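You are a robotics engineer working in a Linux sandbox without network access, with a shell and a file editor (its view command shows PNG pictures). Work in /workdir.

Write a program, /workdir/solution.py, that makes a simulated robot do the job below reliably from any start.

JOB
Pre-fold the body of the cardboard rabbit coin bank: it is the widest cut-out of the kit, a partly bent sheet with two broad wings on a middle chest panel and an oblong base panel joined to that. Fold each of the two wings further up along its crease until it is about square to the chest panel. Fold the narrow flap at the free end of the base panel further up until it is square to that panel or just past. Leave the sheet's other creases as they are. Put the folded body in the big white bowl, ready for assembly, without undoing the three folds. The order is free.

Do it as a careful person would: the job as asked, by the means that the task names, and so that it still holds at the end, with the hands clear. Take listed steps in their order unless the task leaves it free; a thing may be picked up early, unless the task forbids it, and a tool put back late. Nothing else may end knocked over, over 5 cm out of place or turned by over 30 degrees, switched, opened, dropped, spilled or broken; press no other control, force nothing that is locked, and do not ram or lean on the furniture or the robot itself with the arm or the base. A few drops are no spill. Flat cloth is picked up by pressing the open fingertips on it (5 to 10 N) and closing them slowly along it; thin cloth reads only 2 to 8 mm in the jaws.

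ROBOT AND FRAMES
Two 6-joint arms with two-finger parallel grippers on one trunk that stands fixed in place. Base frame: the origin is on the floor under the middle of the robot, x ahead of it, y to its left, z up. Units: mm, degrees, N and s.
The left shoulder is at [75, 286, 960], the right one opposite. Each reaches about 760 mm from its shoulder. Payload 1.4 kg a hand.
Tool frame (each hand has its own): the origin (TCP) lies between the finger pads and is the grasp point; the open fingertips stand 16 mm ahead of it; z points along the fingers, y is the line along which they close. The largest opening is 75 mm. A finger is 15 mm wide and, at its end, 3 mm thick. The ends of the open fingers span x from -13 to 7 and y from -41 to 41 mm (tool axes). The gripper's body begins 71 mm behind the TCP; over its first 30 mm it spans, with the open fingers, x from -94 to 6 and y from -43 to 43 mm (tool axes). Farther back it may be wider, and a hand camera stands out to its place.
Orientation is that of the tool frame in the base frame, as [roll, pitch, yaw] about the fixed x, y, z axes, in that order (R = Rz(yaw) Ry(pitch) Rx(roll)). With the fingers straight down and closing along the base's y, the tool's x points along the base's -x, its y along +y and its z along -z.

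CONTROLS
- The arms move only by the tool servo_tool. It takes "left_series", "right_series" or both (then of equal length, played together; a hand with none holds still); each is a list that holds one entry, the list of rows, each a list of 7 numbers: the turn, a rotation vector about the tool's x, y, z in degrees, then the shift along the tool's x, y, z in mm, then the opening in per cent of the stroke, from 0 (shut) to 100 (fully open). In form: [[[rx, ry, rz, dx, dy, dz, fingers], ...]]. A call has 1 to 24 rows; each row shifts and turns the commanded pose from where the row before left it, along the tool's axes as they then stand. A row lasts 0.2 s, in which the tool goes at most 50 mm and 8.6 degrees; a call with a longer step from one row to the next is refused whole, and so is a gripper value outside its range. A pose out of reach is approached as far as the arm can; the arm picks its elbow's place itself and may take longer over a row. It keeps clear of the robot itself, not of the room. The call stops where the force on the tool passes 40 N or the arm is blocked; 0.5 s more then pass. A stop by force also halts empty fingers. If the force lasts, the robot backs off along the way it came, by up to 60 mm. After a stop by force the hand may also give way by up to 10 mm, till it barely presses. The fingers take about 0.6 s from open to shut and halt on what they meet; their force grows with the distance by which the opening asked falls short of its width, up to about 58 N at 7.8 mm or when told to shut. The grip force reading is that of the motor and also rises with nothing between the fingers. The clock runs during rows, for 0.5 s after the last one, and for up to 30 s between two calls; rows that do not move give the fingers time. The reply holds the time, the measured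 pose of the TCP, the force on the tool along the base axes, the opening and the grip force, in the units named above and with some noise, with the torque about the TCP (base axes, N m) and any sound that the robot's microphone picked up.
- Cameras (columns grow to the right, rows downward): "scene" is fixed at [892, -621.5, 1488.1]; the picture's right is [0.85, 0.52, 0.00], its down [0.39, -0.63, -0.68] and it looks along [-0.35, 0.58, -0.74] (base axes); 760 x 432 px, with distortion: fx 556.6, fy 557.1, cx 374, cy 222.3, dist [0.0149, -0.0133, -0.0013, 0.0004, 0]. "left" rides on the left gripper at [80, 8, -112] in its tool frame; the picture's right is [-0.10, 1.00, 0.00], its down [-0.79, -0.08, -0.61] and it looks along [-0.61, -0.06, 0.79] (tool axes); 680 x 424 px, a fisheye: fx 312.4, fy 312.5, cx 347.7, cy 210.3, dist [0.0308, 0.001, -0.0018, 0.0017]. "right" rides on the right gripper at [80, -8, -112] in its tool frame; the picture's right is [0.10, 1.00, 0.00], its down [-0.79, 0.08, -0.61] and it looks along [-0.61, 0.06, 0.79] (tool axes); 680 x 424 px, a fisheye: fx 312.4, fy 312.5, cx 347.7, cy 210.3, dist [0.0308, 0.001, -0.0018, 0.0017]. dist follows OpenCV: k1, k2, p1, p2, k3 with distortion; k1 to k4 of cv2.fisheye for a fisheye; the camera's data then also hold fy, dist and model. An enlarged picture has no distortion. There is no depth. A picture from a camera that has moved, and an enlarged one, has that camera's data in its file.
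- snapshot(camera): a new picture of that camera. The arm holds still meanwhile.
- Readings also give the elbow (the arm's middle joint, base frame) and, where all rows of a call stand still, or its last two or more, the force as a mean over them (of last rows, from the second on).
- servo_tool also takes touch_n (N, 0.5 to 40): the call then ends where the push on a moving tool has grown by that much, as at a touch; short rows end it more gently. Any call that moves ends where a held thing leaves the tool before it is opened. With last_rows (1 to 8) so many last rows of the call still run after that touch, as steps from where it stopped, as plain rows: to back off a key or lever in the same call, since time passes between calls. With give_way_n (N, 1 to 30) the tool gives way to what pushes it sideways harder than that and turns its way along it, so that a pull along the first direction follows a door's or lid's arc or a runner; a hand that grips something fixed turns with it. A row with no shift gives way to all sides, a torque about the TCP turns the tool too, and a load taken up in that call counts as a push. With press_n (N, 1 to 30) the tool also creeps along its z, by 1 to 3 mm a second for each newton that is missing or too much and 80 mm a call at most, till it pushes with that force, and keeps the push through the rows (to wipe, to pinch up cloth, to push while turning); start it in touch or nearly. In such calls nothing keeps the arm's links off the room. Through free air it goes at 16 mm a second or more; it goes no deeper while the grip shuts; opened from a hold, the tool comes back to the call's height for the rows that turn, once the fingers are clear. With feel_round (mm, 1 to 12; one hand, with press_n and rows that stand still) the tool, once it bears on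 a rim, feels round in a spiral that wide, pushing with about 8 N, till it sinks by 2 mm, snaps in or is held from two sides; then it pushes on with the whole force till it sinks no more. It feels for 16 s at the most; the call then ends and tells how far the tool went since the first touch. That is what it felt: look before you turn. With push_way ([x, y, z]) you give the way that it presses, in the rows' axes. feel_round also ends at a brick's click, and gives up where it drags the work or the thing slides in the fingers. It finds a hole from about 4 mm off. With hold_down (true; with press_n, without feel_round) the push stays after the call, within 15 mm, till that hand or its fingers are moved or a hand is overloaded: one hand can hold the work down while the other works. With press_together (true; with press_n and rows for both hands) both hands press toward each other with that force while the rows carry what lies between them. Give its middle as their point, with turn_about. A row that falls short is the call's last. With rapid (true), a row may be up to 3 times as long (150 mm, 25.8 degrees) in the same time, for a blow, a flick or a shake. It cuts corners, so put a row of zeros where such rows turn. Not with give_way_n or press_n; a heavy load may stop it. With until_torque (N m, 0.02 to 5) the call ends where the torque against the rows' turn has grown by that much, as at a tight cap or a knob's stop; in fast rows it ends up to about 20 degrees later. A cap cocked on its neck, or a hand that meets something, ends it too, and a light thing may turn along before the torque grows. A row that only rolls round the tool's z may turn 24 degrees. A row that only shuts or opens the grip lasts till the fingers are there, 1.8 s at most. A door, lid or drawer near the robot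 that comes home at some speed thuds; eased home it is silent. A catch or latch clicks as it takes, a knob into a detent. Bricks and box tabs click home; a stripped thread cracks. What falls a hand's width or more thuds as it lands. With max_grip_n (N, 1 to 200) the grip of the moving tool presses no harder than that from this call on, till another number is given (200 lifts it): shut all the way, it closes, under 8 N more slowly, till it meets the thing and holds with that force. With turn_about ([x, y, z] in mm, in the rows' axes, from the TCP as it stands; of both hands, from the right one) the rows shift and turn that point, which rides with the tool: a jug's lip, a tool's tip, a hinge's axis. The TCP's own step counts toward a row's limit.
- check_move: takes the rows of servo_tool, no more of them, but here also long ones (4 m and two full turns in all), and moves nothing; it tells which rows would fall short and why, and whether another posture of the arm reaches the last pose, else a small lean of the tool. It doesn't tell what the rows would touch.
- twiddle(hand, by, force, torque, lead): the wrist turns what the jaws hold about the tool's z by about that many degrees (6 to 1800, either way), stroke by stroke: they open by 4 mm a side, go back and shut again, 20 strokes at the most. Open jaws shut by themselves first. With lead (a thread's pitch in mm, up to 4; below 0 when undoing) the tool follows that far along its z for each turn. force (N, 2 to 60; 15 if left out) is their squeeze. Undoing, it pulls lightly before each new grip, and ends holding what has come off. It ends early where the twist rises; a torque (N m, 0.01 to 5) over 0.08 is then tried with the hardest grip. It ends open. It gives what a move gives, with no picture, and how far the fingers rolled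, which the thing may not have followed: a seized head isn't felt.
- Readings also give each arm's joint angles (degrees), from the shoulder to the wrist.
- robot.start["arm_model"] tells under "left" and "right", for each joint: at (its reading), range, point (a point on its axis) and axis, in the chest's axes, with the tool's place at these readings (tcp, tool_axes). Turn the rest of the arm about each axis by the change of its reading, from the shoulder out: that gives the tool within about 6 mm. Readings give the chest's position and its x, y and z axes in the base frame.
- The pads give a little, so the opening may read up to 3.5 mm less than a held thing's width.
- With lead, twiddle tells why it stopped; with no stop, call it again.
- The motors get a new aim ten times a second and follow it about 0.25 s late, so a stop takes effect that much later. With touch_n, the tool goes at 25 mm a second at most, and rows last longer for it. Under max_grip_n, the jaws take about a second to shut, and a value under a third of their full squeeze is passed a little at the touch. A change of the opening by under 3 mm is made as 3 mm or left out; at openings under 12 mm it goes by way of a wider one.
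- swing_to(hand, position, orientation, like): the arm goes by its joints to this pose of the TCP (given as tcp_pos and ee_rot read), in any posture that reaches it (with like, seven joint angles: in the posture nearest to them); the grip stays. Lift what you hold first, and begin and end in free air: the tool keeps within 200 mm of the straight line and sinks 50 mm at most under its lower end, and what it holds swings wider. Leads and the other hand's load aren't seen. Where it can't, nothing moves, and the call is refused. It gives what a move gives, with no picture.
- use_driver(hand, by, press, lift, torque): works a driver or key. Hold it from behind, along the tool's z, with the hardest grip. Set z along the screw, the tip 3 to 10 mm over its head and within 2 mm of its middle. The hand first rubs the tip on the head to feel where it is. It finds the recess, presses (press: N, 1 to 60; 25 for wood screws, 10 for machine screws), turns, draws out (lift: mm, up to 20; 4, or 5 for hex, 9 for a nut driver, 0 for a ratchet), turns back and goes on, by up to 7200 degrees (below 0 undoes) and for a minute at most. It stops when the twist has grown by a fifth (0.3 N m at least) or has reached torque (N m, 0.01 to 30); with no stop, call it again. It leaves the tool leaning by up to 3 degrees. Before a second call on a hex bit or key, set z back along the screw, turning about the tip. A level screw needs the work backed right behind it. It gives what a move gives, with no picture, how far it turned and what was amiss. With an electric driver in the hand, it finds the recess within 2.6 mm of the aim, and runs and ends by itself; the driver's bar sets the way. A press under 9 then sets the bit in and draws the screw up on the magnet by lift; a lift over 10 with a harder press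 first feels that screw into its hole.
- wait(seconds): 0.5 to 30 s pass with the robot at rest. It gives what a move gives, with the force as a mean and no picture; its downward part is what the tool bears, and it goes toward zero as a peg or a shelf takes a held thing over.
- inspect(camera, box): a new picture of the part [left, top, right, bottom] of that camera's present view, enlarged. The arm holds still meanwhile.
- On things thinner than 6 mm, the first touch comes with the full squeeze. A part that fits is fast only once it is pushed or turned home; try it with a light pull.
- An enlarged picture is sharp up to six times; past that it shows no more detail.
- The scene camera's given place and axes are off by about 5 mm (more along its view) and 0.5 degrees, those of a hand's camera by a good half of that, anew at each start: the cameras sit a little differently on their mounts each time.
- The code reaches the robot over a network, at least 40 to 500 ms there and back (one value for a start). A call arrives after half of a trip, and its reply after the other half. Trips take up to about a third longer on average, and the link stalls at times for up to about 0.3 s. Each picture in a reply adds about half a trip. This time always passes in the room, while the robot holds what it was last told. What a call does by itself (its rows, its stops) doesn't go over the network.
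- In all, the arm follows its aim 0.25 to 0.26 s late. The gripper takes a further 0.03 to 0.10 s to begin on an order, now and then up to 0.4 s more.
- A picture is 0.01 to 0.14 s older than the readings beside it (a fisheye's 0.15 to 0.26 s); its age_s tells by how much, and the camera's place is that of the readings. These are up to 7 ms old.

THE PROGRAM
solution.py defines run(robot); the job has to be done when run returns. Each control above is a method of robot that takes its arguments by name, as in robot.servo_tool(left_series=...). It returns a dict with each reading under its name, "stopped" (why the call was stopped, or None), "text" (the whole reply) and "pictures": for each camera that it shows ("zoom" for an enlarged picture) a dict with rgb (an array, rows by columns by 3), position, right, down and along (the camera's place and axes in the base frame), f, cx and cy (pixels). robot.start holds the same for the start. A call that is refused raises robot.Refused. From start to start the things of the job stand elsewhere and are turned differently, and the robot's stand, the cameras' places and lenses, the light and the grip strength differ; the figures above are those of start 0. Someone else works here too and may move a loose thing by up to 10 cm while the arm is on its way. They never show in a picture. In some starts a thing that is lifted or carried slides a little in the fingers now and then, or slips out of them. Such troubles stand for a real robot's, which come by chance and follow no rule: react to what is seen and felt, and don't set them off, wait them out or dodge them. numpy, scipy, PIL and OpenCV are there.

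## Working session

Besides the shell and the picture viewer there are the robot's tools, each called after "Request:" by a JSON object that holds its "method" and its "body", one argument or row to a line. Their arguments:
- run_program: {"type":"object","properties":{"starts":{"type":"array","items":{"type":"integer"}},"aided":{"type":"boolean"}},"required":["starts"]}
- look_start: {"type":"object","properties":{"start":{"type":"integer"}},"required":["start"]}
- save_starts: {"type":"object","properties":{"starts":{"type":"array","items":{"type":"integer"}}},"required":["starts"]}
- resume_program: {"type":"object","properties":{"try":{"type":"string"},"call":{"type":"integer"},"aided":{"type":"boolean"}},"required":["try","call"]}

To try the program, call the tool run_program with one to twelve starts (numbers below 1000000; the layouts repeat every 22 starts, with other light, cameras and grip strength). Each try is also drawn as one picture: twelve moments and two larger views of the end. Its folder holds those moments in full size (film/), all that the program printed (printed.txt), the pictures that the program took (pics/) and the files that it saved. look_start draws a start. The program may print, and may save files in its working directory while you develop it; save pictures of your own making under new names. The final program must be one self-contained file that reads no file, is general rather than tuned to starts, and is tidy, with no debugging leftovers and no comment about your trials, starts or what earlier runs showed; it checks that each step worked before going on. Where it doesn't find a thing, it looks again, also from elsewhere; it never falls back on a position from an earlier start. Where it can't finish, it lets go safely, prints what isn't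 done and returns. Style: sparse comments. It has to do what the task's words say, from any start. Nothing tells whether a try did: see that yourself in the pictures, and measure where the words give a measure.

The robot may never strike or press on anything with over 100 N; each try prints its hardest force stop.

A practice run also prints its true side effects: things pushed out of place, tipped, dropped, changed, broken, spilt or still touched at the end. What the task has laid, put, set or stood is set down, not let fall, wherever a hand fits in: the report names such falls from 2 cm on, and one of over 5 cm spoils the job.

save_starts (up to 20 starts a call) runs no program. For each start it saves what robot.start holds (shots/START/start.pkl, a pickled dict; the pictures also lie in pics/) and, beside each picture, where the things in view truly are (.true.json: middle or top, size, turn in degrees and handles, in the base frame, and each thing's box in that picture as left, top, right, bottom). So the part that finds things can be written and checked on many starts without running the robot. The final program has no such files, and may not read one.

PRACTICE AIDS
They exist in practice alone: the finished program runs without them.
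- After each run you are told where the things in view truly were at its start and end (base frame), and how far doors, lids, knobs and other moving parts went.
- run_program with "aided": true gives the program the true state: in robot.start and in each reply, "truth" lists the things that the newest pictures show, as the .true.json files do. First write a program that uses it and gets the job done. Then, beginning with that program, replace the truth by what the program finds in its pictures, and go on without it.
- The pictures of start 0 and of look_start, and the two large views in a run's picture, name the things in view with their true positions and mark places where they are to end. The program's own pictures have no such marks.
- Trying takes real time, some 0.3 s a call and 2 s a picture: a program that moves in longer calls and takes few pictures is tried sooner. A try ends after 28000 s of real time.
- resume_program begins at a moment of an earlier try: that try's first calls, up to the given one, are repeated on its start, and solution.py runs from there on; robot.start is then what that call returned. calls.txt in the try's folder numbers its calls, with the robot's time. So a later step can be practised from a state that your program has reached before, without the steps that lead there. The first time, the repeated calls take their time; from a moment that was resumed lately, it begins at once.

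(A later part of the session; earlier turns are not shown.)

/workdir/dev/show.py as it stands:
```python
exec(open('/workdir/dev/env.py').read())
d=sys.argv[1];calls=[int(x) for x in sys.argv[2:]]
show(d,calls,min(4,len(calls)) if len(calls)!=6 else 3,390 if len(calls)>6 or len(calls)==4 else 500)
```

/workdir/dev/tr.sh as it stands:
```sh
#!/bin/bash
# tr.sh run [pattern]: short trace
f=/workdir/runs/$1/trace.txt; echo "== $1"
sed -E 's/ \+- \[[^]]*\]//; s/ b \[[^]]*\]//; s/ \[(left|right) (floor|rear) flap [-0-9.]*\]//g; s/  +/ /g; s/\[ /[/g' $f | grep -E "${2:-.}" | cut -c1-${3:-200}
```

Request:
{"method": "run_program", "body": {
  "starts": [0,1,3,6,7,10,11,12],
  "aided": true
}}

```text
start 0: the program ran to its end; ended at 268 s after 191 calls; force stops 0; side effects: none; picture: runs/009_start0/film.png
truly, at the start (base frame, mm): base end flap middle [526.0, -100.0, 772.0], turned to 45.0 degrees (shut 0.0, open 98.0); left side panel middle [613.0, -61.0, 777.0], turned to 44.9 degrees (shut 0.0, open 82.0); right side panel middle [613.0, -139.0, 777.0], turned to 45.0 degrees (shut 0.0, open 82.0); cardboard body sheet middle [553.0, -100.0, 764.0], turned -90.0 degrees; sponge bowl middle [780.0, -200.0, 794.0], turned -90.0 degrees; right base tab middle [555.0, -137.0, 764.0], turned to 5.0 degrees (shut 0.0, open 109.0); right floor flap middle [584.0, -152.0, 780.0], turned to 2.0 degrees (shut 0.0, open 109.0); left base tab middle [555.0, -63.0, 764.0], turned to -0.0 degrees (shut 0.0, open 109.0); right rear flap middle [612.0, -163.0, 799.0], turned to 2.0 degrees (shut 0.0, open 94.0); left floor flap middle [584.0, -49.0, 780.0], turned to 3.0 degrees (shut 0.0, open 109.0); chest panel middle [603.0, -100.0, 761.0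], turned to 7.9 degrees (shut 0.0, open 99.0); left rear flap middle [612.0, -37.0, 799.0], turned to -0.0 degrees (shut 0.0, open 94.0); right top flap middle [637.0, -145.0, 790.0], turned to -0.0 degrees (shut 0.0, open 85.0); left top flap middle [637.0, -55.0, 790.0], turned to -0.0 degrees (shut 0.0, open 85.0); left neck tab middle [641.0, -82.0, 766.0], turned to -0.0 degrees (shut 0.0, open 75.0)
truly, at the end (base frame, mm): base end flap middle [833.0, -193.0, 817.0], turned to 93.3 degrees (shut 0.0, open 98.0); left side panel middle [760.0, -228.0, 817.0], turned to 87.3 degrees (shut 0.0, open 82.0); right side panel middle [752.0, -178.0, 817.0], turned to 83.4 degrees (shut 0.0, open 82.0); cardboard body sheet middle [812.0, -196.0, 805.0], turned 98.0 degrees; sponge bowl middle [780.0, -200.0, 794.0], turned -90.0 degrees; cardboard offcut middle [641.0, 360.0, 761.0], turned -20.0 degrees; cardboard offcut middle [688.0, 421.0, 761.0], turned 60.0 degrees; cardboard offcut middle [670.0, 300.0, 761.0], turned -140.0 degrees; cardboard offcut middle [653.0, 230.0, 761.0], turned -70.0 degrees; rump panel middle [650.0, -355.0, 769.0], turned to 33.0 degrees (shut 0.0, open 29.0)
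truly, parts that move: base end flap turns from 0 (shut) to 98 (open) degrees: 45 at the start, 45 to 98.6 on the way, 93.3 at the end; left side panel turns from 0 (shut) to 82 (open) degrees: 44.9 at the start, 43.4 to 95.6 on the way, 87.3 at the end; right side panel turns from 0 (shut) to 82 (open) degrees: 45 at the start, 35 to 91.6 on the way, 83.4 at the end; right base tab turns from 0 (shut) to 109 (open) degrees: 5 at the start, 5 to 5 on the way, 5 at the end; right floor flap turns from 0 (shut) to 109 (open) degrees: 2 at the start, -1.9 to 2.5 on the way, 0.3 at the end; left base tab turns from 0 (shut) to 109 (open) degrees: -0 at the start, -0 to -0 on the way, -0 at the end; right rear flap turns from 0 (shut) to 94 (open) degrees: 2 at the start, -2.6 to 2 on the way, 0.3 at the end; left floor flap turns from 0 (shut) to 109 (open) degrees: 3 at the start, 0.4 to 5 on the way, 4.7 at the end
END #191 t 267.6 cpu 20 0.89/466 | true [ 788. -199.   38.] [  10.     0.7 -171.7] F93.3 L87.3 R83.4 C10.3

start 1: the program ran to its end; ended at 327 s after 178 calls; force stops 0; side effects: none; picture: runs/009_start1/film.png
truly, at the start (base frame, mm): base end flap middle [376.0, -100.0, 772.0], turned to 45.0 degrees (shut 0.0, open 98.0); left side panel middle [463.0, -61.0, 777.0], turned to 44.9 degrees (shut 0.0, open 82.0); right side panel middle [463.0, -139.0, 777.0], turned to 45.0 degrees (shut 0.0, open 82.0); cardboard body sheet middle [403.0, -100.0, 764.0], turned -90.0 degrees; sponge bowl middle [630.0, -200.0, 794.0], turned -90.0 degrees; right rear flap middle [462.0, -163.0, 799.0], turned to 2.0 degrees (shut 0.0, open 94.0); right floor flap middle [434.0, -152.0, 780.0], turned to 2.0 degrees (shut 0.0,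 open 109.0); right base tab middle [405.0, -137.0, 764.0], turned to 5.0 degrees (shut 0.0, open 109.0); right top flap middle [487.0, -145.0, 790.0], turned to -0.0 degrees (shut 0.0, open 85.0); left base tab middle [405.0, -63.0, 764.0], turned to -0.0 degrees (shut 0.0, open 109.0); chest panel middle [453.0, -100.0, 761.0], turned to 7.9 degrees (shut 0.0, open 99.0); left floor flap middle [434.0, -49.0, 780.0], turned to 3.0 degrees (shut 0.0, open 109.0); cardboard offcut middle [491.0, 360.0, 761.0], turned -20.0 degrees; left rear flap middle [462.0, -37.0, 799.0], turned to -0.0 degrees (shut 0.0, open 94.0); right neck tab middle [491.0, -118.0, 766.0], turned to -0.0 degrees (shut 0.0, open 75.0); cardboard offcut middle [503.0, 230.0, 761.0], turned -70.0 degrees
truly, at the end (base frame, mm): base end flap middle [586.0, -226.0, 810.0], turned to 94.0 degrees (shut 0.0, open 98.0); left side panel middle [638.0, -165.0, 821.0], turned to 85.3 degrees (shut 0.0, open 82.0); right side panel middle [664.0, -208.0, 818.0], turned to 86.4 degrees (shut 0.0, open 82.0); cardboard body sheet middle [605.0, -214.0, 800.0], turned -59.0 degrees; sponge bowl middle [630.0, -200.0, 794.0], turned -90.0 degrees; rump panel middle [500.0, -355.0, 769.0], turned to 33.0 degrees (shut 0.0, open 29.0); cardboard tail middle [511.0, -494.0, 761.0], turned -86.0 degrees; right back tab middle [530.0, -383.0, 764.0], turned to 48.0 degrees (shut 0.0, open 85.0); cardboard back strip with ears middle [530.0, -360.0, 761.0], turned -100.0 degrees; left back tab middle [537.0, -339.0, 765.0], turned to 62.0 degrees (shut 0.0, open 85.0); cardboard carrot middle [522.0, -528.0, 761.0], turned 114.0 degrees; right head tab middle [562.0, -386.0, 762.0], turned to 12.0 degrees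 (shut 0.0, open 90.0); right cheek panel middle [591.0, -450.0, 786.0], turned to 90.0 degrees (shut 0.0, open 90.0); right head flap middle [595.0, -422.0, 784.0], turned to 84.0 degrees (shut 0.0, open 88.0); left head tab middle [569.0, -347.0, 763.0], turned to 25.0 degrees (shut 0.0, open 90.0); right shoulder flap middle [562.0, -511.0, 761.0], turned to -0.0 degrees (shut 0.0, open -108.0)
truly, parts that move: base end flap turns from 0 (shut) to 98 (open) degrees: 45 at the start, 45 to 98.7 on the way, 94 at the end; left side panel turns from 0 (shut) to 82 (open) degrees: 44.9 at the start, 44 to 94.2 on the way, 85.3 at the end; right side panel turns from 0 (shut) to 82 (open) degrees: 45 at the start, 42.6 to 95.1 on the way, 86.4 at the end; right rear flap turns from 0 (shut) to 94 (open) degrees: 2 at the start, 2 to 2 on the way, 2 at the end; right floor flap turns from 0 (shut) to 109 (open) degrees: 2 at the start, -0.6 to 2.9 on the way, -0.3 at the end; right base tab turns from 0 (shut) to 109 (open) degrees: 5 at the start, 5 to 5 on the way, 5 at the end; right top flap turns from 0 (shut) to 85 (open) degrees: -0 at the start, -0.6 to -0 on the way, -0 at the end; left base tab turns from 0 (shut) to 109 (open) degrees: -0 at the start, -0 to -0 on the way, -0 at the end
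END #178 t 326.1 cpu 15 0.77/404 | true [ 626. -201.   35.] [ 3.4 -1.4 31.4] F94.0 L85.3 R86.4 C13.5 [right floor flap -0.3]

start 3: the program ran to its end; ended at 364 s after 204 calls; force stops 0; side effects: none; picture: runs/009_start3/film.png
truly, at the start (base frame, mm): base end flap middle [476.0, -50.0, 772.0], turned to 45.0 degrees (shut 0.0, open 98.0); left side panel middle [563.0, -11.0, 777.0], turned to 44.9 degrees (shut 0.0, open 82.0); right side panel middle [563.0, -89.0, 777.0], turned to 45.0 degrees (shut 0.0, open 82.0); cardboard body sheet middle [503.0, -50.0, 764.0], turned -90.0 degrees; sponge bowl middle [730.0, -150.0, 794.0], turned -90.0 degrees; right base tab middle [505.0, -87.0, 764.0], turned to 5.0 degrees (shut 0.0, open 109.0); right floor flap middle [534.0, -102.0, 780.0], turned to 2.0 degrees (shut 0.0, open 109.0); right rear flap middle [562.0, -113.0, 799.0], turned to 2.0 degrees (shut 0.0, open 94.0); left base tab middle [505.0, -13.0, 764.0], turned to -0.0 degrees (shut 0.0, open 109.0); left floor flap middle [534.0, 1.0, 780.0], turned to 3.0 degrees (shut 0.0, open 109.0); right top flap middle [587.0, -95.0, 790.0], turned to -0.0 degrees (shut 0.0, open 85.0); chest panel middle [553.0, -50.0, 761.0], turned to 7.9 degrees (shut 0.0, open 99.0); left rear flap middle [562.0, 13.0, 799.0], turned to -0.0 degrees (shut 0.0, open 94.0); left top flap middle [587.0, -5.0, 790.0], turned to -0.0 degrees (shut 0.0, open 85.0); right neck tab middle [591.0, -68.0, 766.0], turned to -0.0 degrees (shut 0.0, open 75.0); rump panel middle [600.0, -305.0, 769.0], turned to 33.0 degrees (shut 0.0, open 29.0)
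truly, at the end (base frame, mm): base end flap middle [707.0, -138.0, 782.0], turned to 97.4 degrees (shut 0.0, open 98.0); left side panel middle [773.0, -147.0, 829.0], turned to 84.8 degrees (shut 0.0, open 82.0); right side panel middle [745.0, -189.0, 832.0], turned to 87.9 degrees (shut 0.0, open 82.0); cardboard body sheet middle [727.0, -151.0, 786.0], turned -123.0 degrees; sponge bowl middle [730.0, -150.0, 794.0], turned -90.0 degrees; cardboard tail middle [611.0, -444.0, 761.0], turned -86.0 degrees; rump panel middle [600.0, -305.0, 769.0], turned to 33.0 degrees (shut 0.0, open 29.0); cardboard carrot middle [622.0, -478.0, 761.0], turned 114.0 degrees; right back tab middle [630.0, -333.0, 764.0], turned to 48.0 degrees (shut 0.0, open 85.0); cardboard back strip with ears middle [630.0, -310.0, 761.0], turned -100.0 degrees; right shoulder flap middle [662.0, -461.0, 761.0], turned to -0.0 degrees (shut 0.0, open -108.0); left back tab middle [637.0, -289.0, 765.0], turned to 62.0 degrees (shut 0.0, open 85.0); coin middle [585.0, -650.0, 761.0], turned -90.0 degrees; left shoulder flap middle [673.0, -429.0, 761.0], turned to 0.0 degrees (shut 0.0, open -108.0); right whisker flap middle [690.0, -436.0, 784.0], turned to 76.0 degrees (shut 0.0, open 80.0); right head tab middle [662.0, -336.0, 762.0], turned to 12.0 degrees (shut 0.0, open 90.0)
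truly, parts that move: base end flap turns from 0 (shut) to 98 (open) degrees: 45 at the start, 45 to 102.8 on the way, 97.4 at the end; left side panel turns from 0 (shut) to 82 (open) degrees: 44.9 at the start, 43.5 to 92.4 on the way, 84.8 at the end; right side panel turns from 0 (shut) to 82 (open) degrees: 45 at the start, 44.2 to 98.4 on the way, 87.9 at the end; right base tab turns from 0 (shut) to 109 (open) degrees: 5 at the start, 5 to 5 on the way, 5 at the end; right floor flap turns from 0 (shut) to 109 (open) degrees: 2 at the start, -1.3 to 2.7 on the way, 1.8 at the end; right rear flap turns from 0 (shut) to 94 (open) degrees: 2 at the start, 0 to 2 on the way, 0.3 at the end; left base tab turns from 0 (shut) to 109 (open) degrees: -0 at the start, -0 to 1 on the way, 0.8 at the end; left floor flap turns from 0 (shut) to 109 (open) degrees: 3 at the start, 0.3 to 4.5 on the way, 4.3 at the end
the bowl is not in sight
not found
not found
END #204 t 363.6 cpu 18 0.42/264 0.35/214 0.40/234 0.40/234 0.85/430 0.85/430 0.43/268 0.34/204 0.40/236 0.40/236 0.85/434 0.85/430 | true [ 747. -163.   35.] [-12.8 -30.8 -31.6] F97.4 L84.8 R87.9 C12.2

start 6: the program ran to its end; ended at 226 s after 138 calls; force stops 0; side effects: none; picture: runs/009_start6/film.png
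truly, at the start (base frame, mm): base end flap middle [376.0, -100.0, 772.0], turned to 45.0 degrees (shut 0.0, open 98.0); left side panel middle [463.0, -61.0, 777.0], turned to 44.9 degrees (shut 0.0, open 82.0); right side panel middle [463.0, -139.0, 777.0], turned to 45.0 degrees (shut 0.0, open 82.0); cardboard body sheet middle [403.0, -100.0, 764.0], turned -90.0 degrees; sponge bowl middle [630.0, -200.0, 794.0], turned -90.0 degrees; right rear flap middle [462.0, -163.0, 799.0], turned to 2.0 degrees (shut 0.0, open 94.0); right floor flap middle [434.0, -152.0, 780.0], turned to 2.0 degrees (shut 0.0, open 109.0); right top flap middle [487.0, -145.0, 790.0], turned to -0.0 degrees (shut 0.0, open 85.0); cardboard offcut middle [491.0, 360.0, 761.0], turned -20.0 degrees; cardboard offcut middle [503.0, 230.0, 761.0], turned -70.0 degrees; chest panel middle [453.0, -100.0, 761.0], turned to 7.9 degrees (shut 0.0, open 99.0); rump panel middle [500.0, -355.0, 769.0], turned to 33.0 degrees (shut 0.0, open 29.0); cardboard offcut middle [520.0, 300.0, 761.0], turned -140.0 degrees; left floor flap middle [434.0, -49.0, 780.0], turned to 3.0 degrees (shut 0.0, open 109.0); left rear flap middle [462.0, -37.0, 799.0], turned to -0.0 degrees (shut 0.0, open 94.0); left top flap middle [487.0, -55.0, 790.0], turned to -0.0 degrees (shut 0.0, open 85.0)
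truly, at the end (base frame, mm): base end flap middle [589.0, -175.0, 802.0], turned to 94.0 degrees (shut 0.0, open 98.0); left side panel middle [665.0, -191.0, 822.0], turned to 86.5 degrees (shut 0.0, open 82.0); right side panel middle [639.0, -235.0, 821.0], turned to 85.2 degrees (shut 0.0, open 82.0); cardboard body sheet middle [609.0, -187.0, 795.0], turned -121.0 degrees; sponge bowl middle [630.0, -200.0, 794.0], turned -90.0 degrees; cardboard offcut middle [491.0, 360.0, 761.0], turned -20.0 degrees; rump panel middle [500.0, -355.0, 769.0], turned to 33.0 degrees (shut 0.0, open 29.0); cardboard tail middle [511.0, -494.0, 761.0], turned -86.0 degrees; right back tab middle [530.0, -383.0, 764.0], turned to 48.0 degrees (shut 0.0, open 85.0); cardboard back strip with ears middle [530.0, -360.0, 761.0], turned -100.0 degrees; cardboard offcut middle [538.0, 421.0, 761.0], turned 60.0 degrees; cardboard carrot middle [522.0, -528.0, 761.0], turned 114.0 degrees; left back tab middle [537.0, -339.0, 765.0], turned to 62.0 degrees (shut 0.0, open 85.0); cardboard offcut middle [520.0, 300.0, 761.0], turned -140.0 degrees; right head tab middle [562.0, -386.0, 762.0], turned to 12.0 degrees (shut 0.0, open 90.0); cardboard offcut middle [503.0, 230.0, 761.0], turned -70.0 degrees
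truly, parts that move: base end flap turns from 0 (shut) to 98 (open) degrees: 45 at the start, 45 to 99.7 on the way, 94 at the end; left side panel turns from 0 (shut) to 82 (open) degrees: 44.9 at the start, 43.4 to 94.2 on the way, 86.5 at the end; right side panel turns from 0 (shut) to 82 (open) degrees: 45 at the start, 43 to 94.1 on the way, 85.2 at the end; right rear flap turns from 0 (shut) to 94 (open) degrees: 2 at the start, 1.6 to 2.1 on the way, 1.7 at the end; right floor flap turns from 0 (shut) to 109 (open) degrees: 2 at the start, -0.9 to 2.8 on the way, -0.2 at the end; right top flap turns from 0 (shut) to 85 (open) degrees: -0 at the start, -0.1 to -0 on the way, -0 at the end; chest panel turns from 0 (shut) to 99 (open) degrees: 7.9 at the start, 4.9 to 13.7 on the way, 13.7 at the end; rump panel turns from 0 (shut) to 29 (open) degrees: 33 at the start, 33 to 33 on the way, 33 at the end
END #138 t 226.0 cpu 14 0.74/318 | true [ 630. -199.   34.] [ -1.6 -10.1 -30.7] F94.0 L86.5 R85.2 C13.7 [right floor flap -0.2]

start 7: the program ran to its end; ended at 265 s after 134 calls; force stops 0; side effects: none; picture: runs/009_start7/film.png
truly, at the start (base frame, mm): base end flap middle [376.0, -100.0, 772.0], turned to 45.0 degrees (shut 0.0, open 98.0); left side panel middle [463.0, -61.0, 777.0], turned to 44.9 degrees (shut 0.0, open 82.0); right side panel middle [463.0, -139.0, 777.0], turned to 45.0 degrees (shut 0.0, open 82.0); cardboard body sheet middle [403.0, -100.0, 764.0], turned -90.0 degrees; sponge bowl middle [630.0, -200.0, 794.0], turned -90.0 degrees; right rear flap middle [462.0, -163.0, 799.0], turned to 2.0 degrees (shut 0.0, open 94.0); right floor flap middle [434.0, -152.0, 780.0], turned to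 2.0 degrees (shut 0.0, open 109.0); right top flap middle [487.0, -145.0, 790.0], turned to -0.0 degrees (shut 0.0, open 85.0); left rear flap middle [462.0, -37.0, 799.0], turned to -0.0 degrees (shut 0.0, open 94.0); left floor flap middle [434.0, -49.0, 780.0], turned to 3.0 degrees (shut 0.0, open 109.0); chest panel middle [453.0, -100.0, 761.0], turned to 7.9 degrees (shut 0.0, open 99.0); rump panel middle [500.0, -355.0, 769.0], turned to 33.0 degrees (shut 0.0, open 29.0); left top flap middle [487.0, -55.0, 790.0], turned to -0.0 degrees (shut 0.0, open 85.0); cardboard back strip with ears middle [530.0, -360.0, 761.0], turned -100.0 degrees; right back tab middle [530.0, -383.0, 764.0], turned to 48.0 degrees (shut 0.0, open 85.0); left head tab middle [569.0, -347.0, 763.0], turned to 25.0 degrees (shut 0.0, open 90.0)
truly, at the end (base frame, mm): base end flap middle [590.0, -228.0, 802.0], turned to 94.4 degrees (shut 0.0, open 98.0); left side panel middle [638.0, -165.0, 821.0], turned to 83.2 degrees (shut 0.0, open 82.0); right side panel middle [666.0, -209.0, 824.0], turned to 84.9 degrees (shut 0.0, open 82.0); cardboard body sheet middle [610.0, -216.0, 796.0], turned -57.0 degrees; sponge bowl middle [630.0, -200.0, 794.0], turned -90.0 degrees; cardboard offcut middle [491.0, 360.0, 761.0], turned -20.0 degrees; cardboard offcut middle [538.0, 421.0, 761.0], turned 60.0 degrees; rump panel middle [500.0, -355.0, 769.0], turned to 33.0 degrees (shut 0.0, open 29.0); tail slit lip middle [503.0, -355.0, 767.0], turned to -0.0 degrees (shut 0.0, open 92.0); cardboard offcut middle [520.0, 300.0, 761.0], turned -140.0 degrees; cardboard tail middle [511.0, -494.0, 761.0], turned -86.0 degrees; right back tab middle [530.0, -383.0, 764.0], turned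 to 48.0 degrees (shut 0.0, open 85.0); cardboard back strip with ears middle [530.0, -360.0, 761.0], turned -100.0 degrees; left back tab middle [537.0, -339.0, 765.0], turned to 62.0 degrees (shut 0.0, open 85.0); cardboard carrot middle [522.0, -528.0, 761.0], turned 114.0 degrees; cardboard offcut middle [503.0, 230.0, 761.0], turned -70.0 degrees
truly, parts that move: base end flap turns from 0 (shut) to 98 (open) degrees: 45 at the start, 45 to 99.1 on the way, 94.4 at the end; left side panel turns from 0 (shut) to 82 (open) degrees: 44.9 at the start, 41.8 to 92.8 on the way, 83.2 at the end; right side panel turns from 0 (shut) to 82 (open) degrees: 45 at the start, 43.7 to 92.5 on the way, 84.9 at the end; right rear flap turns from 0 (shut) to 94 (open) degrees: 2 at the start, 2 to 2 on the way, 2 at the end; right floor flap turns from 0 (shut) to 109 (open) degrees: 2 at the start, -1.3 to 2.5 on the way, -0.3 at the end; right top flap turns from 0 (shut) to 85 (open) degrees: -0 at the start, -0 to 0.1 on the way, 0 at the end; left rear flap turns from 0 (shut) to 94 (open) degrees: -0 at the start, -0.2 to 0.1 on the way, 0 at the end; left floor flap turns from 0 (shut) to 109 (open) degrees: 3 at the start, 0.7 to 4.5 on the way, 4.4 at the end
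END #134 t 264.1 cpu 13 0.38/176 | true [ 632. -203.   34.] [ -0.1 -11.9  33. ] F94.4 L83.2 R84.9 C13.1 [right floor flap -0.3] [right neck tab 2.3]

start 10: the program ran to its end; ended at 81 s after 31 calls; force stops 0; side effects: none; picture: runs/009_start10/film.png
truly, at the start (base frame, mm): base end flap middle [376.0, -50.0, 772.0], turned to 45.0 degrees (shut 0.0, open 98.0); left side panel middle [463.0, -11.0, 777.0], turned to 44.9 degrees (shut 0.0, open 82.0); right side panel middle [463.0, -89.0, 777.0], turned to 45.0 degrees (shut 0.0, open 82.0); cardboard body sheet middle [403.0, -50.0, 764.0], turned -90.0 degrees; sponge bowl middle [630.0, -150.0, 794.0], turned -90.0 degrees; right rear flap middle [462.0, -113.0, 799.0], turned to 2.0 degrees (shut 0.0, open 94.0); right floor flap middle [434.0, -102.0, 780.0], turned to 2.0 degrees (shut 0.0, open 109.0); left rear flap middle [462.0, 13.0, 799.0], turned to -0.0 degrees (shut 0.0, open 94.0); left floor flap middle [434.0, 1.0, 780.0], turned to 3.0 degrees (shut 0.0, open 109.0); right top flap middle [487.0, -95.0, 790.0], turned to -0.0 degrees (shut 0.0, open 85.0); rump panel middle [500.0, -305.0, 769.0], turned to 33.0 degrees (shut 0.0, open 29.0); left top flap middle [487.0, -5.0, 790.0], turned to -0.0 degrees (shut 0.0, open 85.0); left back tab middle [537.0, -289.0, 765.0], turned to 62.0 degrees (shut 0.0, open 85.0); chest panel middle [453.0, -50.0, 761.0], turned to 7.9 degrees (shut 0.0, open 99.0); cardboard back strip with ears middle [530.0, -310.0, 761.0], turned -100.0 degrees; right back tab middle [530.0, -333.0, 764.0], turned to 48.0 degrees (shut 0.0, open 85.0)
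truly, at the end (base frame, mm): base end flap middle [376.0, -50.0, 772.0], turned to 45.0 degrees (shut 0.0, open 98.0); left side panel middle [463.0, -11.0, 777.0], turned to 44.9 degrees (shut 0.0, open 82.0); right side panel middle [463.0, -89.0, 777.0], turned to 45.0 degrees (shut 0.0, open 82.0); cardboard body sheet middle [403.0, -50.0, 764.0], turned -90.0 degrees; sponge bowl middle [630.0, -150.0, 794.0], turned -90.0 degrees; cardboard offcut middle [491.0, 410.0, 761.0], turned -20.0 degrees; cardboard offcut middle [520.0, 350.0, 761.0], turned -140.0 degrees; cardboard tail middle [511.0, -444.0, 761.0], turned -86.0 degrees; cardboard offcut middle [503.0, 280.0, 761.0], turned -70.0 degrees; cardboard offcut middle [538.0, 471.0, 761.0], turned 60.0 degrees; rump panel middle [500.0, -305.0, 769.0], turned to 33.0 degrees (shut 0.0, open 29.0); cardboard carrot middle [522.0, -478.0, 761.0], turned 114.0 degrees; right back tab middle [530.0, -333.0, 764.0], turned to 48.0 degrees (shut 0.0, open 85.0); cardboard back strip with ears middle [530.0, -310.0, 761.0], turned -100.0 degrees; right shoulder flap middle [562.0, -461.0, 761.0], turned to -0.0 degrees (shut 0.0, open -108.0); right whisker flap middle [590.0, -436.0, 784.0], turned to 76.0 degrees (shut 0.0, open 80.0)
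truly, parts that move: base end flap turns from 0 (shut) to 98 (open) degrees: 45 at the start, 45 to 45 on the way, 45 at the end; left side panel turns from 0 (shut) to 82 (open) degrees: 44.9 at the start, 44.9 to 44.9 on the way, 44.9 at the end; right side panel turns from 0 (shut) to 82 (open) degrees: 45 at the start, 45 to 45 on the way, 45 at the end; right rear flap turns from 0 (shut) to 94 (open) degrees: 2 at the start, 2 to 2 on the way, 2 at the end; right floor flap turns from 0 (shut) to 109 (open) degrees: 2 at the start, 2 to 2 on the way, 2 at the end; left rear flap turns from 0 (shut) to 94 (open) degrees: -0 at the start, -0 to -0 on the way, -0 at the end; left floor flap turns from 0 (shut) to 109 (open) degrees: 3 at the start, 3 to 3 on the way, 3 at the end; right top flap turns from 0 (shut) to 85 (open) degrees: -0 at the start, -0 to -0 on the way, -0 at the end
the body is not where it was
the body is not where it was
the body is not where it was
END #31 t 81.3 cpu 18 0.34/168 0.20/94 0.38/172 0.30/146 | true [428. -50.   1.] [-0. -0.  0.] F45.0 L44.9 R45.0 C7.9

start 11: the program ran to its end; ended at 253 s after 154 calls; force stops 0; side effects: none; picture: runs/009_start11/film.png
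truly, at the start (base frame, mm): base end flap middle [476.0, -100.0, 772.0], turned to 45.0 degrees (shut 0.0, open 98.0); left side panel middle [563.0, -61.0, 777.0], turned to 44.9 degrees (shut 0.0, open 82.0); right side panel middle [563.0, -139.0, 777.0], turned to 45.0 degrees (shut 0.0, open 82.0); cardboard body sheet middle [503.0, -100.0, 764.0], turned -90.0 degrees; sponge bowl middle [730.0, -200.0, 794.0], turned -90.0 degrees; right base tab middle [505.0, -137.0, 764.0], turned to 5.0 degrees (shut 0.0, open 109.0); right floor flap middle [534.0, -152.0, 780.0], turned to 2.0 degrees (shut 0.0, open 109.0); right rear flap middle [562.0, -163.0, 799.0], turned to 2.0 degrees (shut 0.0, open 94.0); left floor flap middle [534.0, -49.0, 780.0], turned to 3.0 degrees (shut 0.0, open 109.0); left rear flap middle [562.0, -37.0, 799.0], turned to -0.0 degrees (shut 0.0, open 94.0); chest panel middle [553.0, -100.0, 761.0], turned to 7.9 degrees (shut 0.0, open 99.0); right top flap middle [587.0, -145.0, 790.0], turned to -0.0 degrees (shut 0.0, open 85.0); left top flap middle [587.0, -55.0, 790.0], turned to -0.0 degrees (shut 0.0, open 85.0); left neck tab middle [591.0, -82.0, 766.0], turned to -0.0 degrees (shut 0.0, open 75.0); rump panel middle [600.0, -355.0, 769.0], turned to 33.0 degrees (shut 0.0, open 29.0)
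truly, at the end (base frame, mm): base end flap middle [695.0, -182.0, 791.0], turned to 96.1 degrees (shut 0.0, open 98.0); left side panel middle [766.0, -207.0, 821.0], turned to 86.0 degrees (shut 0.0, open 82.0); right side panel middle [725.0, -252.0, 838.0], turned to 49.2 degrees (shut 0.0, open 82.0); cardboard body sheet middle [711.0, -200.0, 792.0], turned -138.0 degrees; sponge bowl middle [730.0, -200.0, 794.0], turned -90.0 degrees; cardboard offcut middle [591.0, 360.0, 761.0], turned -20.0 degrees; cardboard offcut middle [638.0, 421.0, 761.0], turned 60.0 degrees; cardboard offcut middle [620.0, 300.0, 761.0], turned -140.0 degrees; rump panel middle [600.0, -355.0, 769.0], turned to 33.0 degrees (shut 0.0, open 29.0); cardboard offcut middle [603.0, 230.0, 761.0], turned -70.0 degrees; cardboard tail middle [611.0, -494.0, 761.0], turned -86.0 degrees; right back tab middle [630.0, -383.0, 764.0], turned to 48.0 degrees (shut 0.0, open 85.0); cardboard back strip with ears middle [630.0, -360.0, 761.0], turned -100.0 degrees; left back tab middle [637.0, -339.0, 765.0], turned to 62.0 degrees (shut 0.0, open 85.0)
truly, parts that move: base end flap turns from 0 (shut) to 98 (open) degrees: 45 at the start, 45 to 102 on the way, 96.1 at the end; left side panel turns from 0 (shut) to 82 (open) degrees: 44.9 at the start, 44 to 94.1 on the way, 86 at the end; right side panel turns from 0 (shut) to 82 (open) degrees: 45 at the start, 39.9 to 94.4 on the way, 49.2 at the end; right base tab turns from 0 (shut) to 109 (open) degrees: 5 at the start, 5 to 5 on the way, 5 at the end; right floor flap turns from 0 (shut) to 109 (open) degrees: 2 at the start, -6.7 to 2.5 on the way, -1.4 at the end; right rear flap turns from 0 (shut) to 94 (open) degrees: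 2 at the start, 0 to 2 on the way, 1 at the end; left floor flap turns from 0 (shut) to 109 (open) degrees: 3 at the start, -0.7 to 4.6 on the way, 4.6 at the end; left rear flap turns from 0 (shut) to 94 (open) degrees: -0 at the start, -0 to 3.1 on the way, -0 at the end
END #154 t 252.3 cpu 14 0.67/350 | true [ 729. -216.   38.] [-26.7 -14.8 -43.5] F96.1 L86.0 R49.2 C10.9 [right floor flap -1.4] [left neck tab 15.9] [left base tab 13.5]

start 12: the program ran to its end; ended at 265 s after 138 calls; force stops 0; side effects: none; picture: runs/009_start12/film.png
truly, at the start (base frame, mm): base end flap middle [426.0, -50.0, 772.0], turned to 45.0 degrees (shut 0.0, open 98.0); left side panel middle [513.0, -11.0, 777.0], turned to 44.9 degrees (shut 0.0, open 82.0); right side panel middle [513.0, -89.0, 777.0], turned to 45.0 degrees (shut 0.0, open 82.0); cardboard body sheet middle [453.0, -50.0, 764.0], turned -90.0 degrees; sponge bowl middle [680.0, -150.0, 794.0], turned -90.0 degrees; right floor flap middle [484.0, -102.0, 780.0], turned to 2.0 degrees (shut 0.0, open 109.0); right rear flap middle [512.0, -113.0, 799.0], turned to 2.0 degrees (shut 0.0, open 94.0); right top flap middle [537.0, -95.0, 790.0], turned to -0.0 degrees (shut 0.0, open 85.0); left floor flap middle [484.0, 1.0, 780.0], turned to 3.0 degrees (shut 0.0, open 109.0); chest panel middle [503.0, -50.0, 761.0], turned to 7.9 degrees (shut 0.0, open 99.0); left rear flap middle [512.0, 13.0, 799.0], turned to -0.0 degrees (shut 0.0, open 94.0); left top flap middle [537.0, -5.0, 790.0], turned to -0.0 degrees (shut 0.0, open 85.0); rump panel middle [550.0, -305.0, 769.0], turned to 33.0 degrees (shut 0.0, open 29.0); cardboard back strip with ears middle [580.0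, -310.0, 761.0], turned -100.0 degrees; right back tab middle [580.0, -333.0, 764.0], turned to 48.0 degrees (shut 0.0, open 85.0); left head tab middle [619.0, -297.0, 763.0], turned to 25.0 degrees (shut 0.0, open 90.0)
truly, at the end (base frame, mm): base end flap middle [650.0, -183.0, 796.0], turned to 95.6 degrees (shut 0.0, open 98.0); left side panel middle [684.0, -114.0, 820.0], turned to 85.3 degrees (shut 0.0, open 82.0); right side panel middle [717.0, -152.0, 827.0], turned to 85.8 degrees (shut 0.0, open 82.0); cardboard body sheet middle [668.0, -168.0, 792.0], turned -48.0 degrees; sponge bowl middle [680.0, -150.0, 794.0], turned -90.0 degrees; cardboard offcut middle [541.0, 410.0, 761.0], turned -20.0 degrees; cardboard tail middle [561.0, -444.0, 761.0], turned -86.0 degrees; rump panel middle [550.0, -305.0, 769.0], turned to 33.0 degrees (shut 0.0, open 29.0); cardboard offcut middle [570.0, 350.0, 761.0], turned -140.0 degrees; tail slit lip middle [553.0, -305.0, 767.0], turned to -0.0 degrees (shut 0.0, open 92.0); cardboard offcut middle [553.0, 280.0, 761.0], turned -70.0 degrees; cardboard carrot middle [572.0, -478.0, 761.0], turned 114.0 degrees; cardboard offcut middle [588.0, 471.0, 761.0], turned 60.0 degrees; right back tab middle [580.0, -333.0, 764.0], turned to 48.0 degrees (shut 0.0, open 85.0); cardboard back strip with ears middle [580.0, -310.0, 761.0], turned -100.0 degrees; left back tab middle [587.0, -289.0, 765.0], turned to 62.0 degrees (shut 0.0, open 85.0)
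truly, parts that move: base end flap turns from 0 (shut) to 98 (open) degrees: 45 at the start, 45 to 98.2 on the way, 95.6 at the end; left side panel turns from 0 (shut) to 82 (open) degrees: 44.9 at the start, 43.2 to 94.4 on the way, 85.3 at the end; right side panel turns from 0 (shut) to 82 (open) degrees: 45 at the start, 44.1 to 94.6 on the way, 85.8 at the end; right floor flap turns from 0 (shut) to 109 (open) degrees: 2 at the start, -0.5 to 2.6 on the way, -0.3 at the end; right rear flap turns from 0 (shut) to 94 (open) degrees: 2 at the start, 1.9 to 2 on the way, 2 at the end; right top flap turns from 0 (shut) to 85 (open) degrees: -0 at the start, -0.3 to -0 on the way, 0 at the end; left floor flap turns from 0 (shut) to 109 (open) degrees: 3 at the start, 0.5 to 4.7 on the way, 4.7 at the end; chest panel turns from 0 (shut) to 99 (open) degrees: 7.9 at the start, 4.7 to 13.5 on the way, 13.5 at the end
END #138 t 263.9 cpu 14 0.76/412 | true [ 686. -151.   34.] [ -1.9 -18.   42.5] F95.6 L85.3 R85.8 C13.5 [left neck tab 2.5] [right floor flap -0.3]
```

```bash
cd /workdir; dev/tr.sh 009_start10 . 170 | head -12; dev/tr.sh 009_start11 . 230 | tail -14;  dev/tr.sh 009_start3 . 230 | tail -22; cd dev; python3 show.py 009_start10 5 6 7 8 9 10 11 12
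```

```text
== 009_start10
#3 survey 0.84/464 0.45/250 0.43/240 0.44/298 1.00/492 1.00/492 0.18/74 0.99/564 1.00/492 [418.8 -50.2 0.9] [0. 0. 0.] [6.9 46.6 45.1 44.9] [622.3 -149.7 828. ] | true [4
#3 PICK_UP t 0.0 left left wing lean -30 flip -1 rating 16.5 [0. 6. 6.]
the body is not where it was
#14 survey 0.36/170 0.21/100 0.36/172 0.21/104 0.88/484 0.42/236 0.43/234 0.33/218 1.00/492 1.00/492 0.15/62 0.99/564 1.00/492 [418.7 -50.2 0.8] [0. 0. -0.] [6.6 46.9 45.
#14 PICK_UP t 31.0 left left wing lean -30 flip -1 rating 16.5 [0. 6. 6.]
the body is not where it was
#24 survey 0.33/170 0.20/96 0.35/164 0.23/116 0.91/496 0.45/246 0.33/216 0.41/228 1.00/492 1.00/492 0.19/78 1.00/566 1.00/492 [418.7 -50.2 0.9] [0. 0. -0.] [6.4 47. 45.2 
#24 PICK_UP t 55.4 left left wing lean -30 flip -1 rating 16.5 [0. 6. 6.]
the body is not where it was
END #31 t 81.3 cpu 18 0.34/168 0.20/94 0.38/172 0.30/146 | true [428. -50. 1.] [-0. -0. 0.] F45.0 L44.9 R45.0 C7.9 
#117 DELIVER t 196.9 right right wing lean -55 flip 1 rating 14.9 [2.7 7. 8. ]
#117 PICK_UP t 196.9 right right wing lean -55 flip 1 rating 14.9 [2.7 7. 8. ]
#119 look 0.94/498 d1.5 [405.1 21.4 -0. ] [0.5 0.1 29.9] [5. 97.5 87. 87.4] | true [398. 25. 1.] [-0. -0. 29.9] F96.3 L87.6 R87.2 C4.9
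#121 look 0.96/532 d2.0 [404. 22.9 0.5] [0.5 -0. 30. ] [4.8 97.5 86.8 87.5] | true [398. 25. 1.] [-0. -0. 29.9] F96.3 L87.6 R87.2 C4.9
#128 look 0.91/478 d1.5 [404.9 22.3 1.5] [1. 0.1 30. ] [5.3 97.4 86.4 88. ] | true [398. 25. 1.] [-0. -0. 29.9] F96.3 L87.6 R87.2 C4.9
#131 pinched w 0.7 miss [-0.1 0.1 0.3] | true [396. 27. 1.] [-0. -0. 29.9] F96.3 L87.3 R86.6 C4.8
#133 hold 0.87/370 w 0.7 [404.1 22.4 9.9] [-10.3 -6.4 29.7] | true [397. 26. 8.] [-10. -7.5 29.5] F96.3 L87.1 R74.8 C5.4
#134 watch 0.69/342 [727.3 -205.7 828. ] | true [730. -200. 828.] rel [333. -226. 60.]
#137 hold 0.29/152 w 0.7 [729. -209.4 101.8] [-12.2 -10.1 -41.4] | true [721. -212. 84.] [-46.5 -8.2 -42.2] F96.2 L86.6 R41.3 C11.8
#138 sight 0.67/256 0.67/256 0.67/256 0.67/256 0.67/256 0.67/256 0.68/258 0.67/256 0.68/258 [9.2 -1. 4.3] [736.5 -206.7 832.3] rel [7.5 2.7 -29.5] | true [730. -200. 828.] rel [9. 12. -16.]
#143 hold 0.30/162 w 0.7 [736.1 -212. 81. ] [-12.7 -9.4 -41.6] | true [728. -218. 63.] [-48.5 -7.5 -42.5] F96.1 L86.3 R40.0 C10.9
#144 sight 0.59/244 0.59/244 0.59/244 0.58/242 0.57/238 0.38/156 0.59/244 0.59/244 0.59/244 [-0.5 2.2 0.8] [736.1 -204.5 833.1] rel [-0. 7.5 -7.8] | true [730. -200. 828.] rel [2. 18. 5.]
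#149 release | true [728. -214. 42.] [-38.6 -9.1 -42.5] F96.1 L86.1 R50.0 C10.6 [left neck tab 18.2] [left base tab 13.6]
END #154 t 252.3 cpu 14 0.67/350 | true [729. -216. 38.] [-26.7 -14.8 -43.5] F96.1 L86.0 R49.2 C10.9 [left neck tab 15.9] [left base tab 13.5]
#154 pinched w 0.7 miss [-0.7 -0.9 -0.7] | true [406. 25. 1.] [-0. -0. 29.9] F97.9 L85.3 R85.3 C4.6 
#162 look 1.00/550 d2.2 [403.2 28.9 1.4] [0.3 0.4 30.6] [3.9 98.4 85.1 90.5] | true [405. 28. 1.] [-0. -0. 30.2] F97.8 L84.9 R90.4 C4.4 
#162 DELIVER t 287.4 right right wing lean -55 flip 1 rating 15.0 [1.9 8.5 8.5]
#162 PICK_UP t 287.4 right right wing lean -55 flip 1 rating 15.0 [1.9 8.5 8.5]
#164 look 0.96/484 d1.3 [403.7 28.6 0.2] [0.1 0.4 30.7] [4.4 98.4 84.6 90.6] | true [405. 28. 1.] [-0. -0. 30.2] F97.8 L84.9 R90.4 C4.4 
#166 look 0.95/526 d1.8 [403. 30.2 0.6] [0.3 0.2 30.8] [3.7 98.4 84.3 90.6] | true [405. 28. 1.] [-0. -0. 30.2] F97.8 L84.9 R90.4 C4.4 
#172 look 0.85/410 d2.4 [404.3 29. 2.2] [0.1 0.4 30.9] [4.2 98.2 84.1 90.8] | true [405. 28. 1.] [-0. -0. 30.2] F97.8 L84.9 R90.4 C4.4 
#176 pinched w 0.7 miss [-0.8 0. 0.5] | true [404. 28. 1.] [-0. -0. 30.7] F97.8 L84.8 R90.4 C4.5 
#178 hold 0.97/404 w 0.7 [403.8 28.8 17.5] [-0. 0.6 30.9] | true [404. 28. 16.] [-0.6 -0.2 30.7] F97.7 L84.7 R90.1 C4.8 
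#179 watch 0.79/400 [734.7 -147.1 828. ] | true [730. -150. 828.] rel [326. -178. 52.]
#182 hold 1.00/450 w 0.7 [739.5 -147.8 94.4] [0.2 -18.6 -28.5] | true [738. -149. 93.] [0. -18.8 -28.6] F97.6 L84.5 R89.6 C5.6 
#183 sight 0.19/90 0.16/82 0.02/8 0.10/46 0.16/84 0.03/12 0.00/0 0.12/60 0.02/10 None [734.7 -147.1 828. ] rel [-4.8 0.7 -26.4] | true [730. -150. 828.] rel [-8. -1. -25.]
#184 watch 0.62/242 [734.7 -147. 828. ] | true [730. -150. 828.] rel [-8. -1. -25.]
#186 hold 1.00/450 w 0.7 [740.8 -149.7 95.8] [0.2 -18.6 -28.4] | true [740. -150. 94.] [-0.3 -20.1 -28.6] F97.5 L84.5 R89.5 C5.8 
#187 sight 0.20/98 0.12/58 0.03/14 0.11/50 0.14/74 0.04/16 0.00/0 0.12/58 0.20/98 None [734.7 -147. 828. ] rel [-6.1 2.7 -27.8] | true [730. -150. 828.] rel [-10. 0. -26.]
#188 watch 0.61/240 [734.7 -147. 828. ] | true [730. -150. 828.] rel [-10. 1. -26.]
#190 hold 1.00/444 w 0.7 [741.4 -151.2 95.5] [0.3 -18.5 -28.5] | true [740. -152. 94.] [0. -18.8 -28.6] F97.5 L84.5 R89.4 C6.1 
#191 sight 0.20/100 0.20/100 0.02/10 0.11/56 0.15/76 0.04/16 0.00/0 0.12/60 0.04/18 None [734.7 -147. 828. ] rel [-6.7 4.2 -27.5] | true [730. -150. 828.] rel [-10. 2. -26.]
the bowl is not in sight
not found
not found
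END #204 t 363.6 cpu 18 0.42/264 0.35/214 0.40/234 0.40/234 0.85/430 0.85/430 0.43/268 0.34/204 0.40/236 0.40/236 0.85/434 0.85/430 | true [747. -163. 35.] [-12.8 -30.8 -31.6] F97.4 L84.8 R87.9 C12.2 
```

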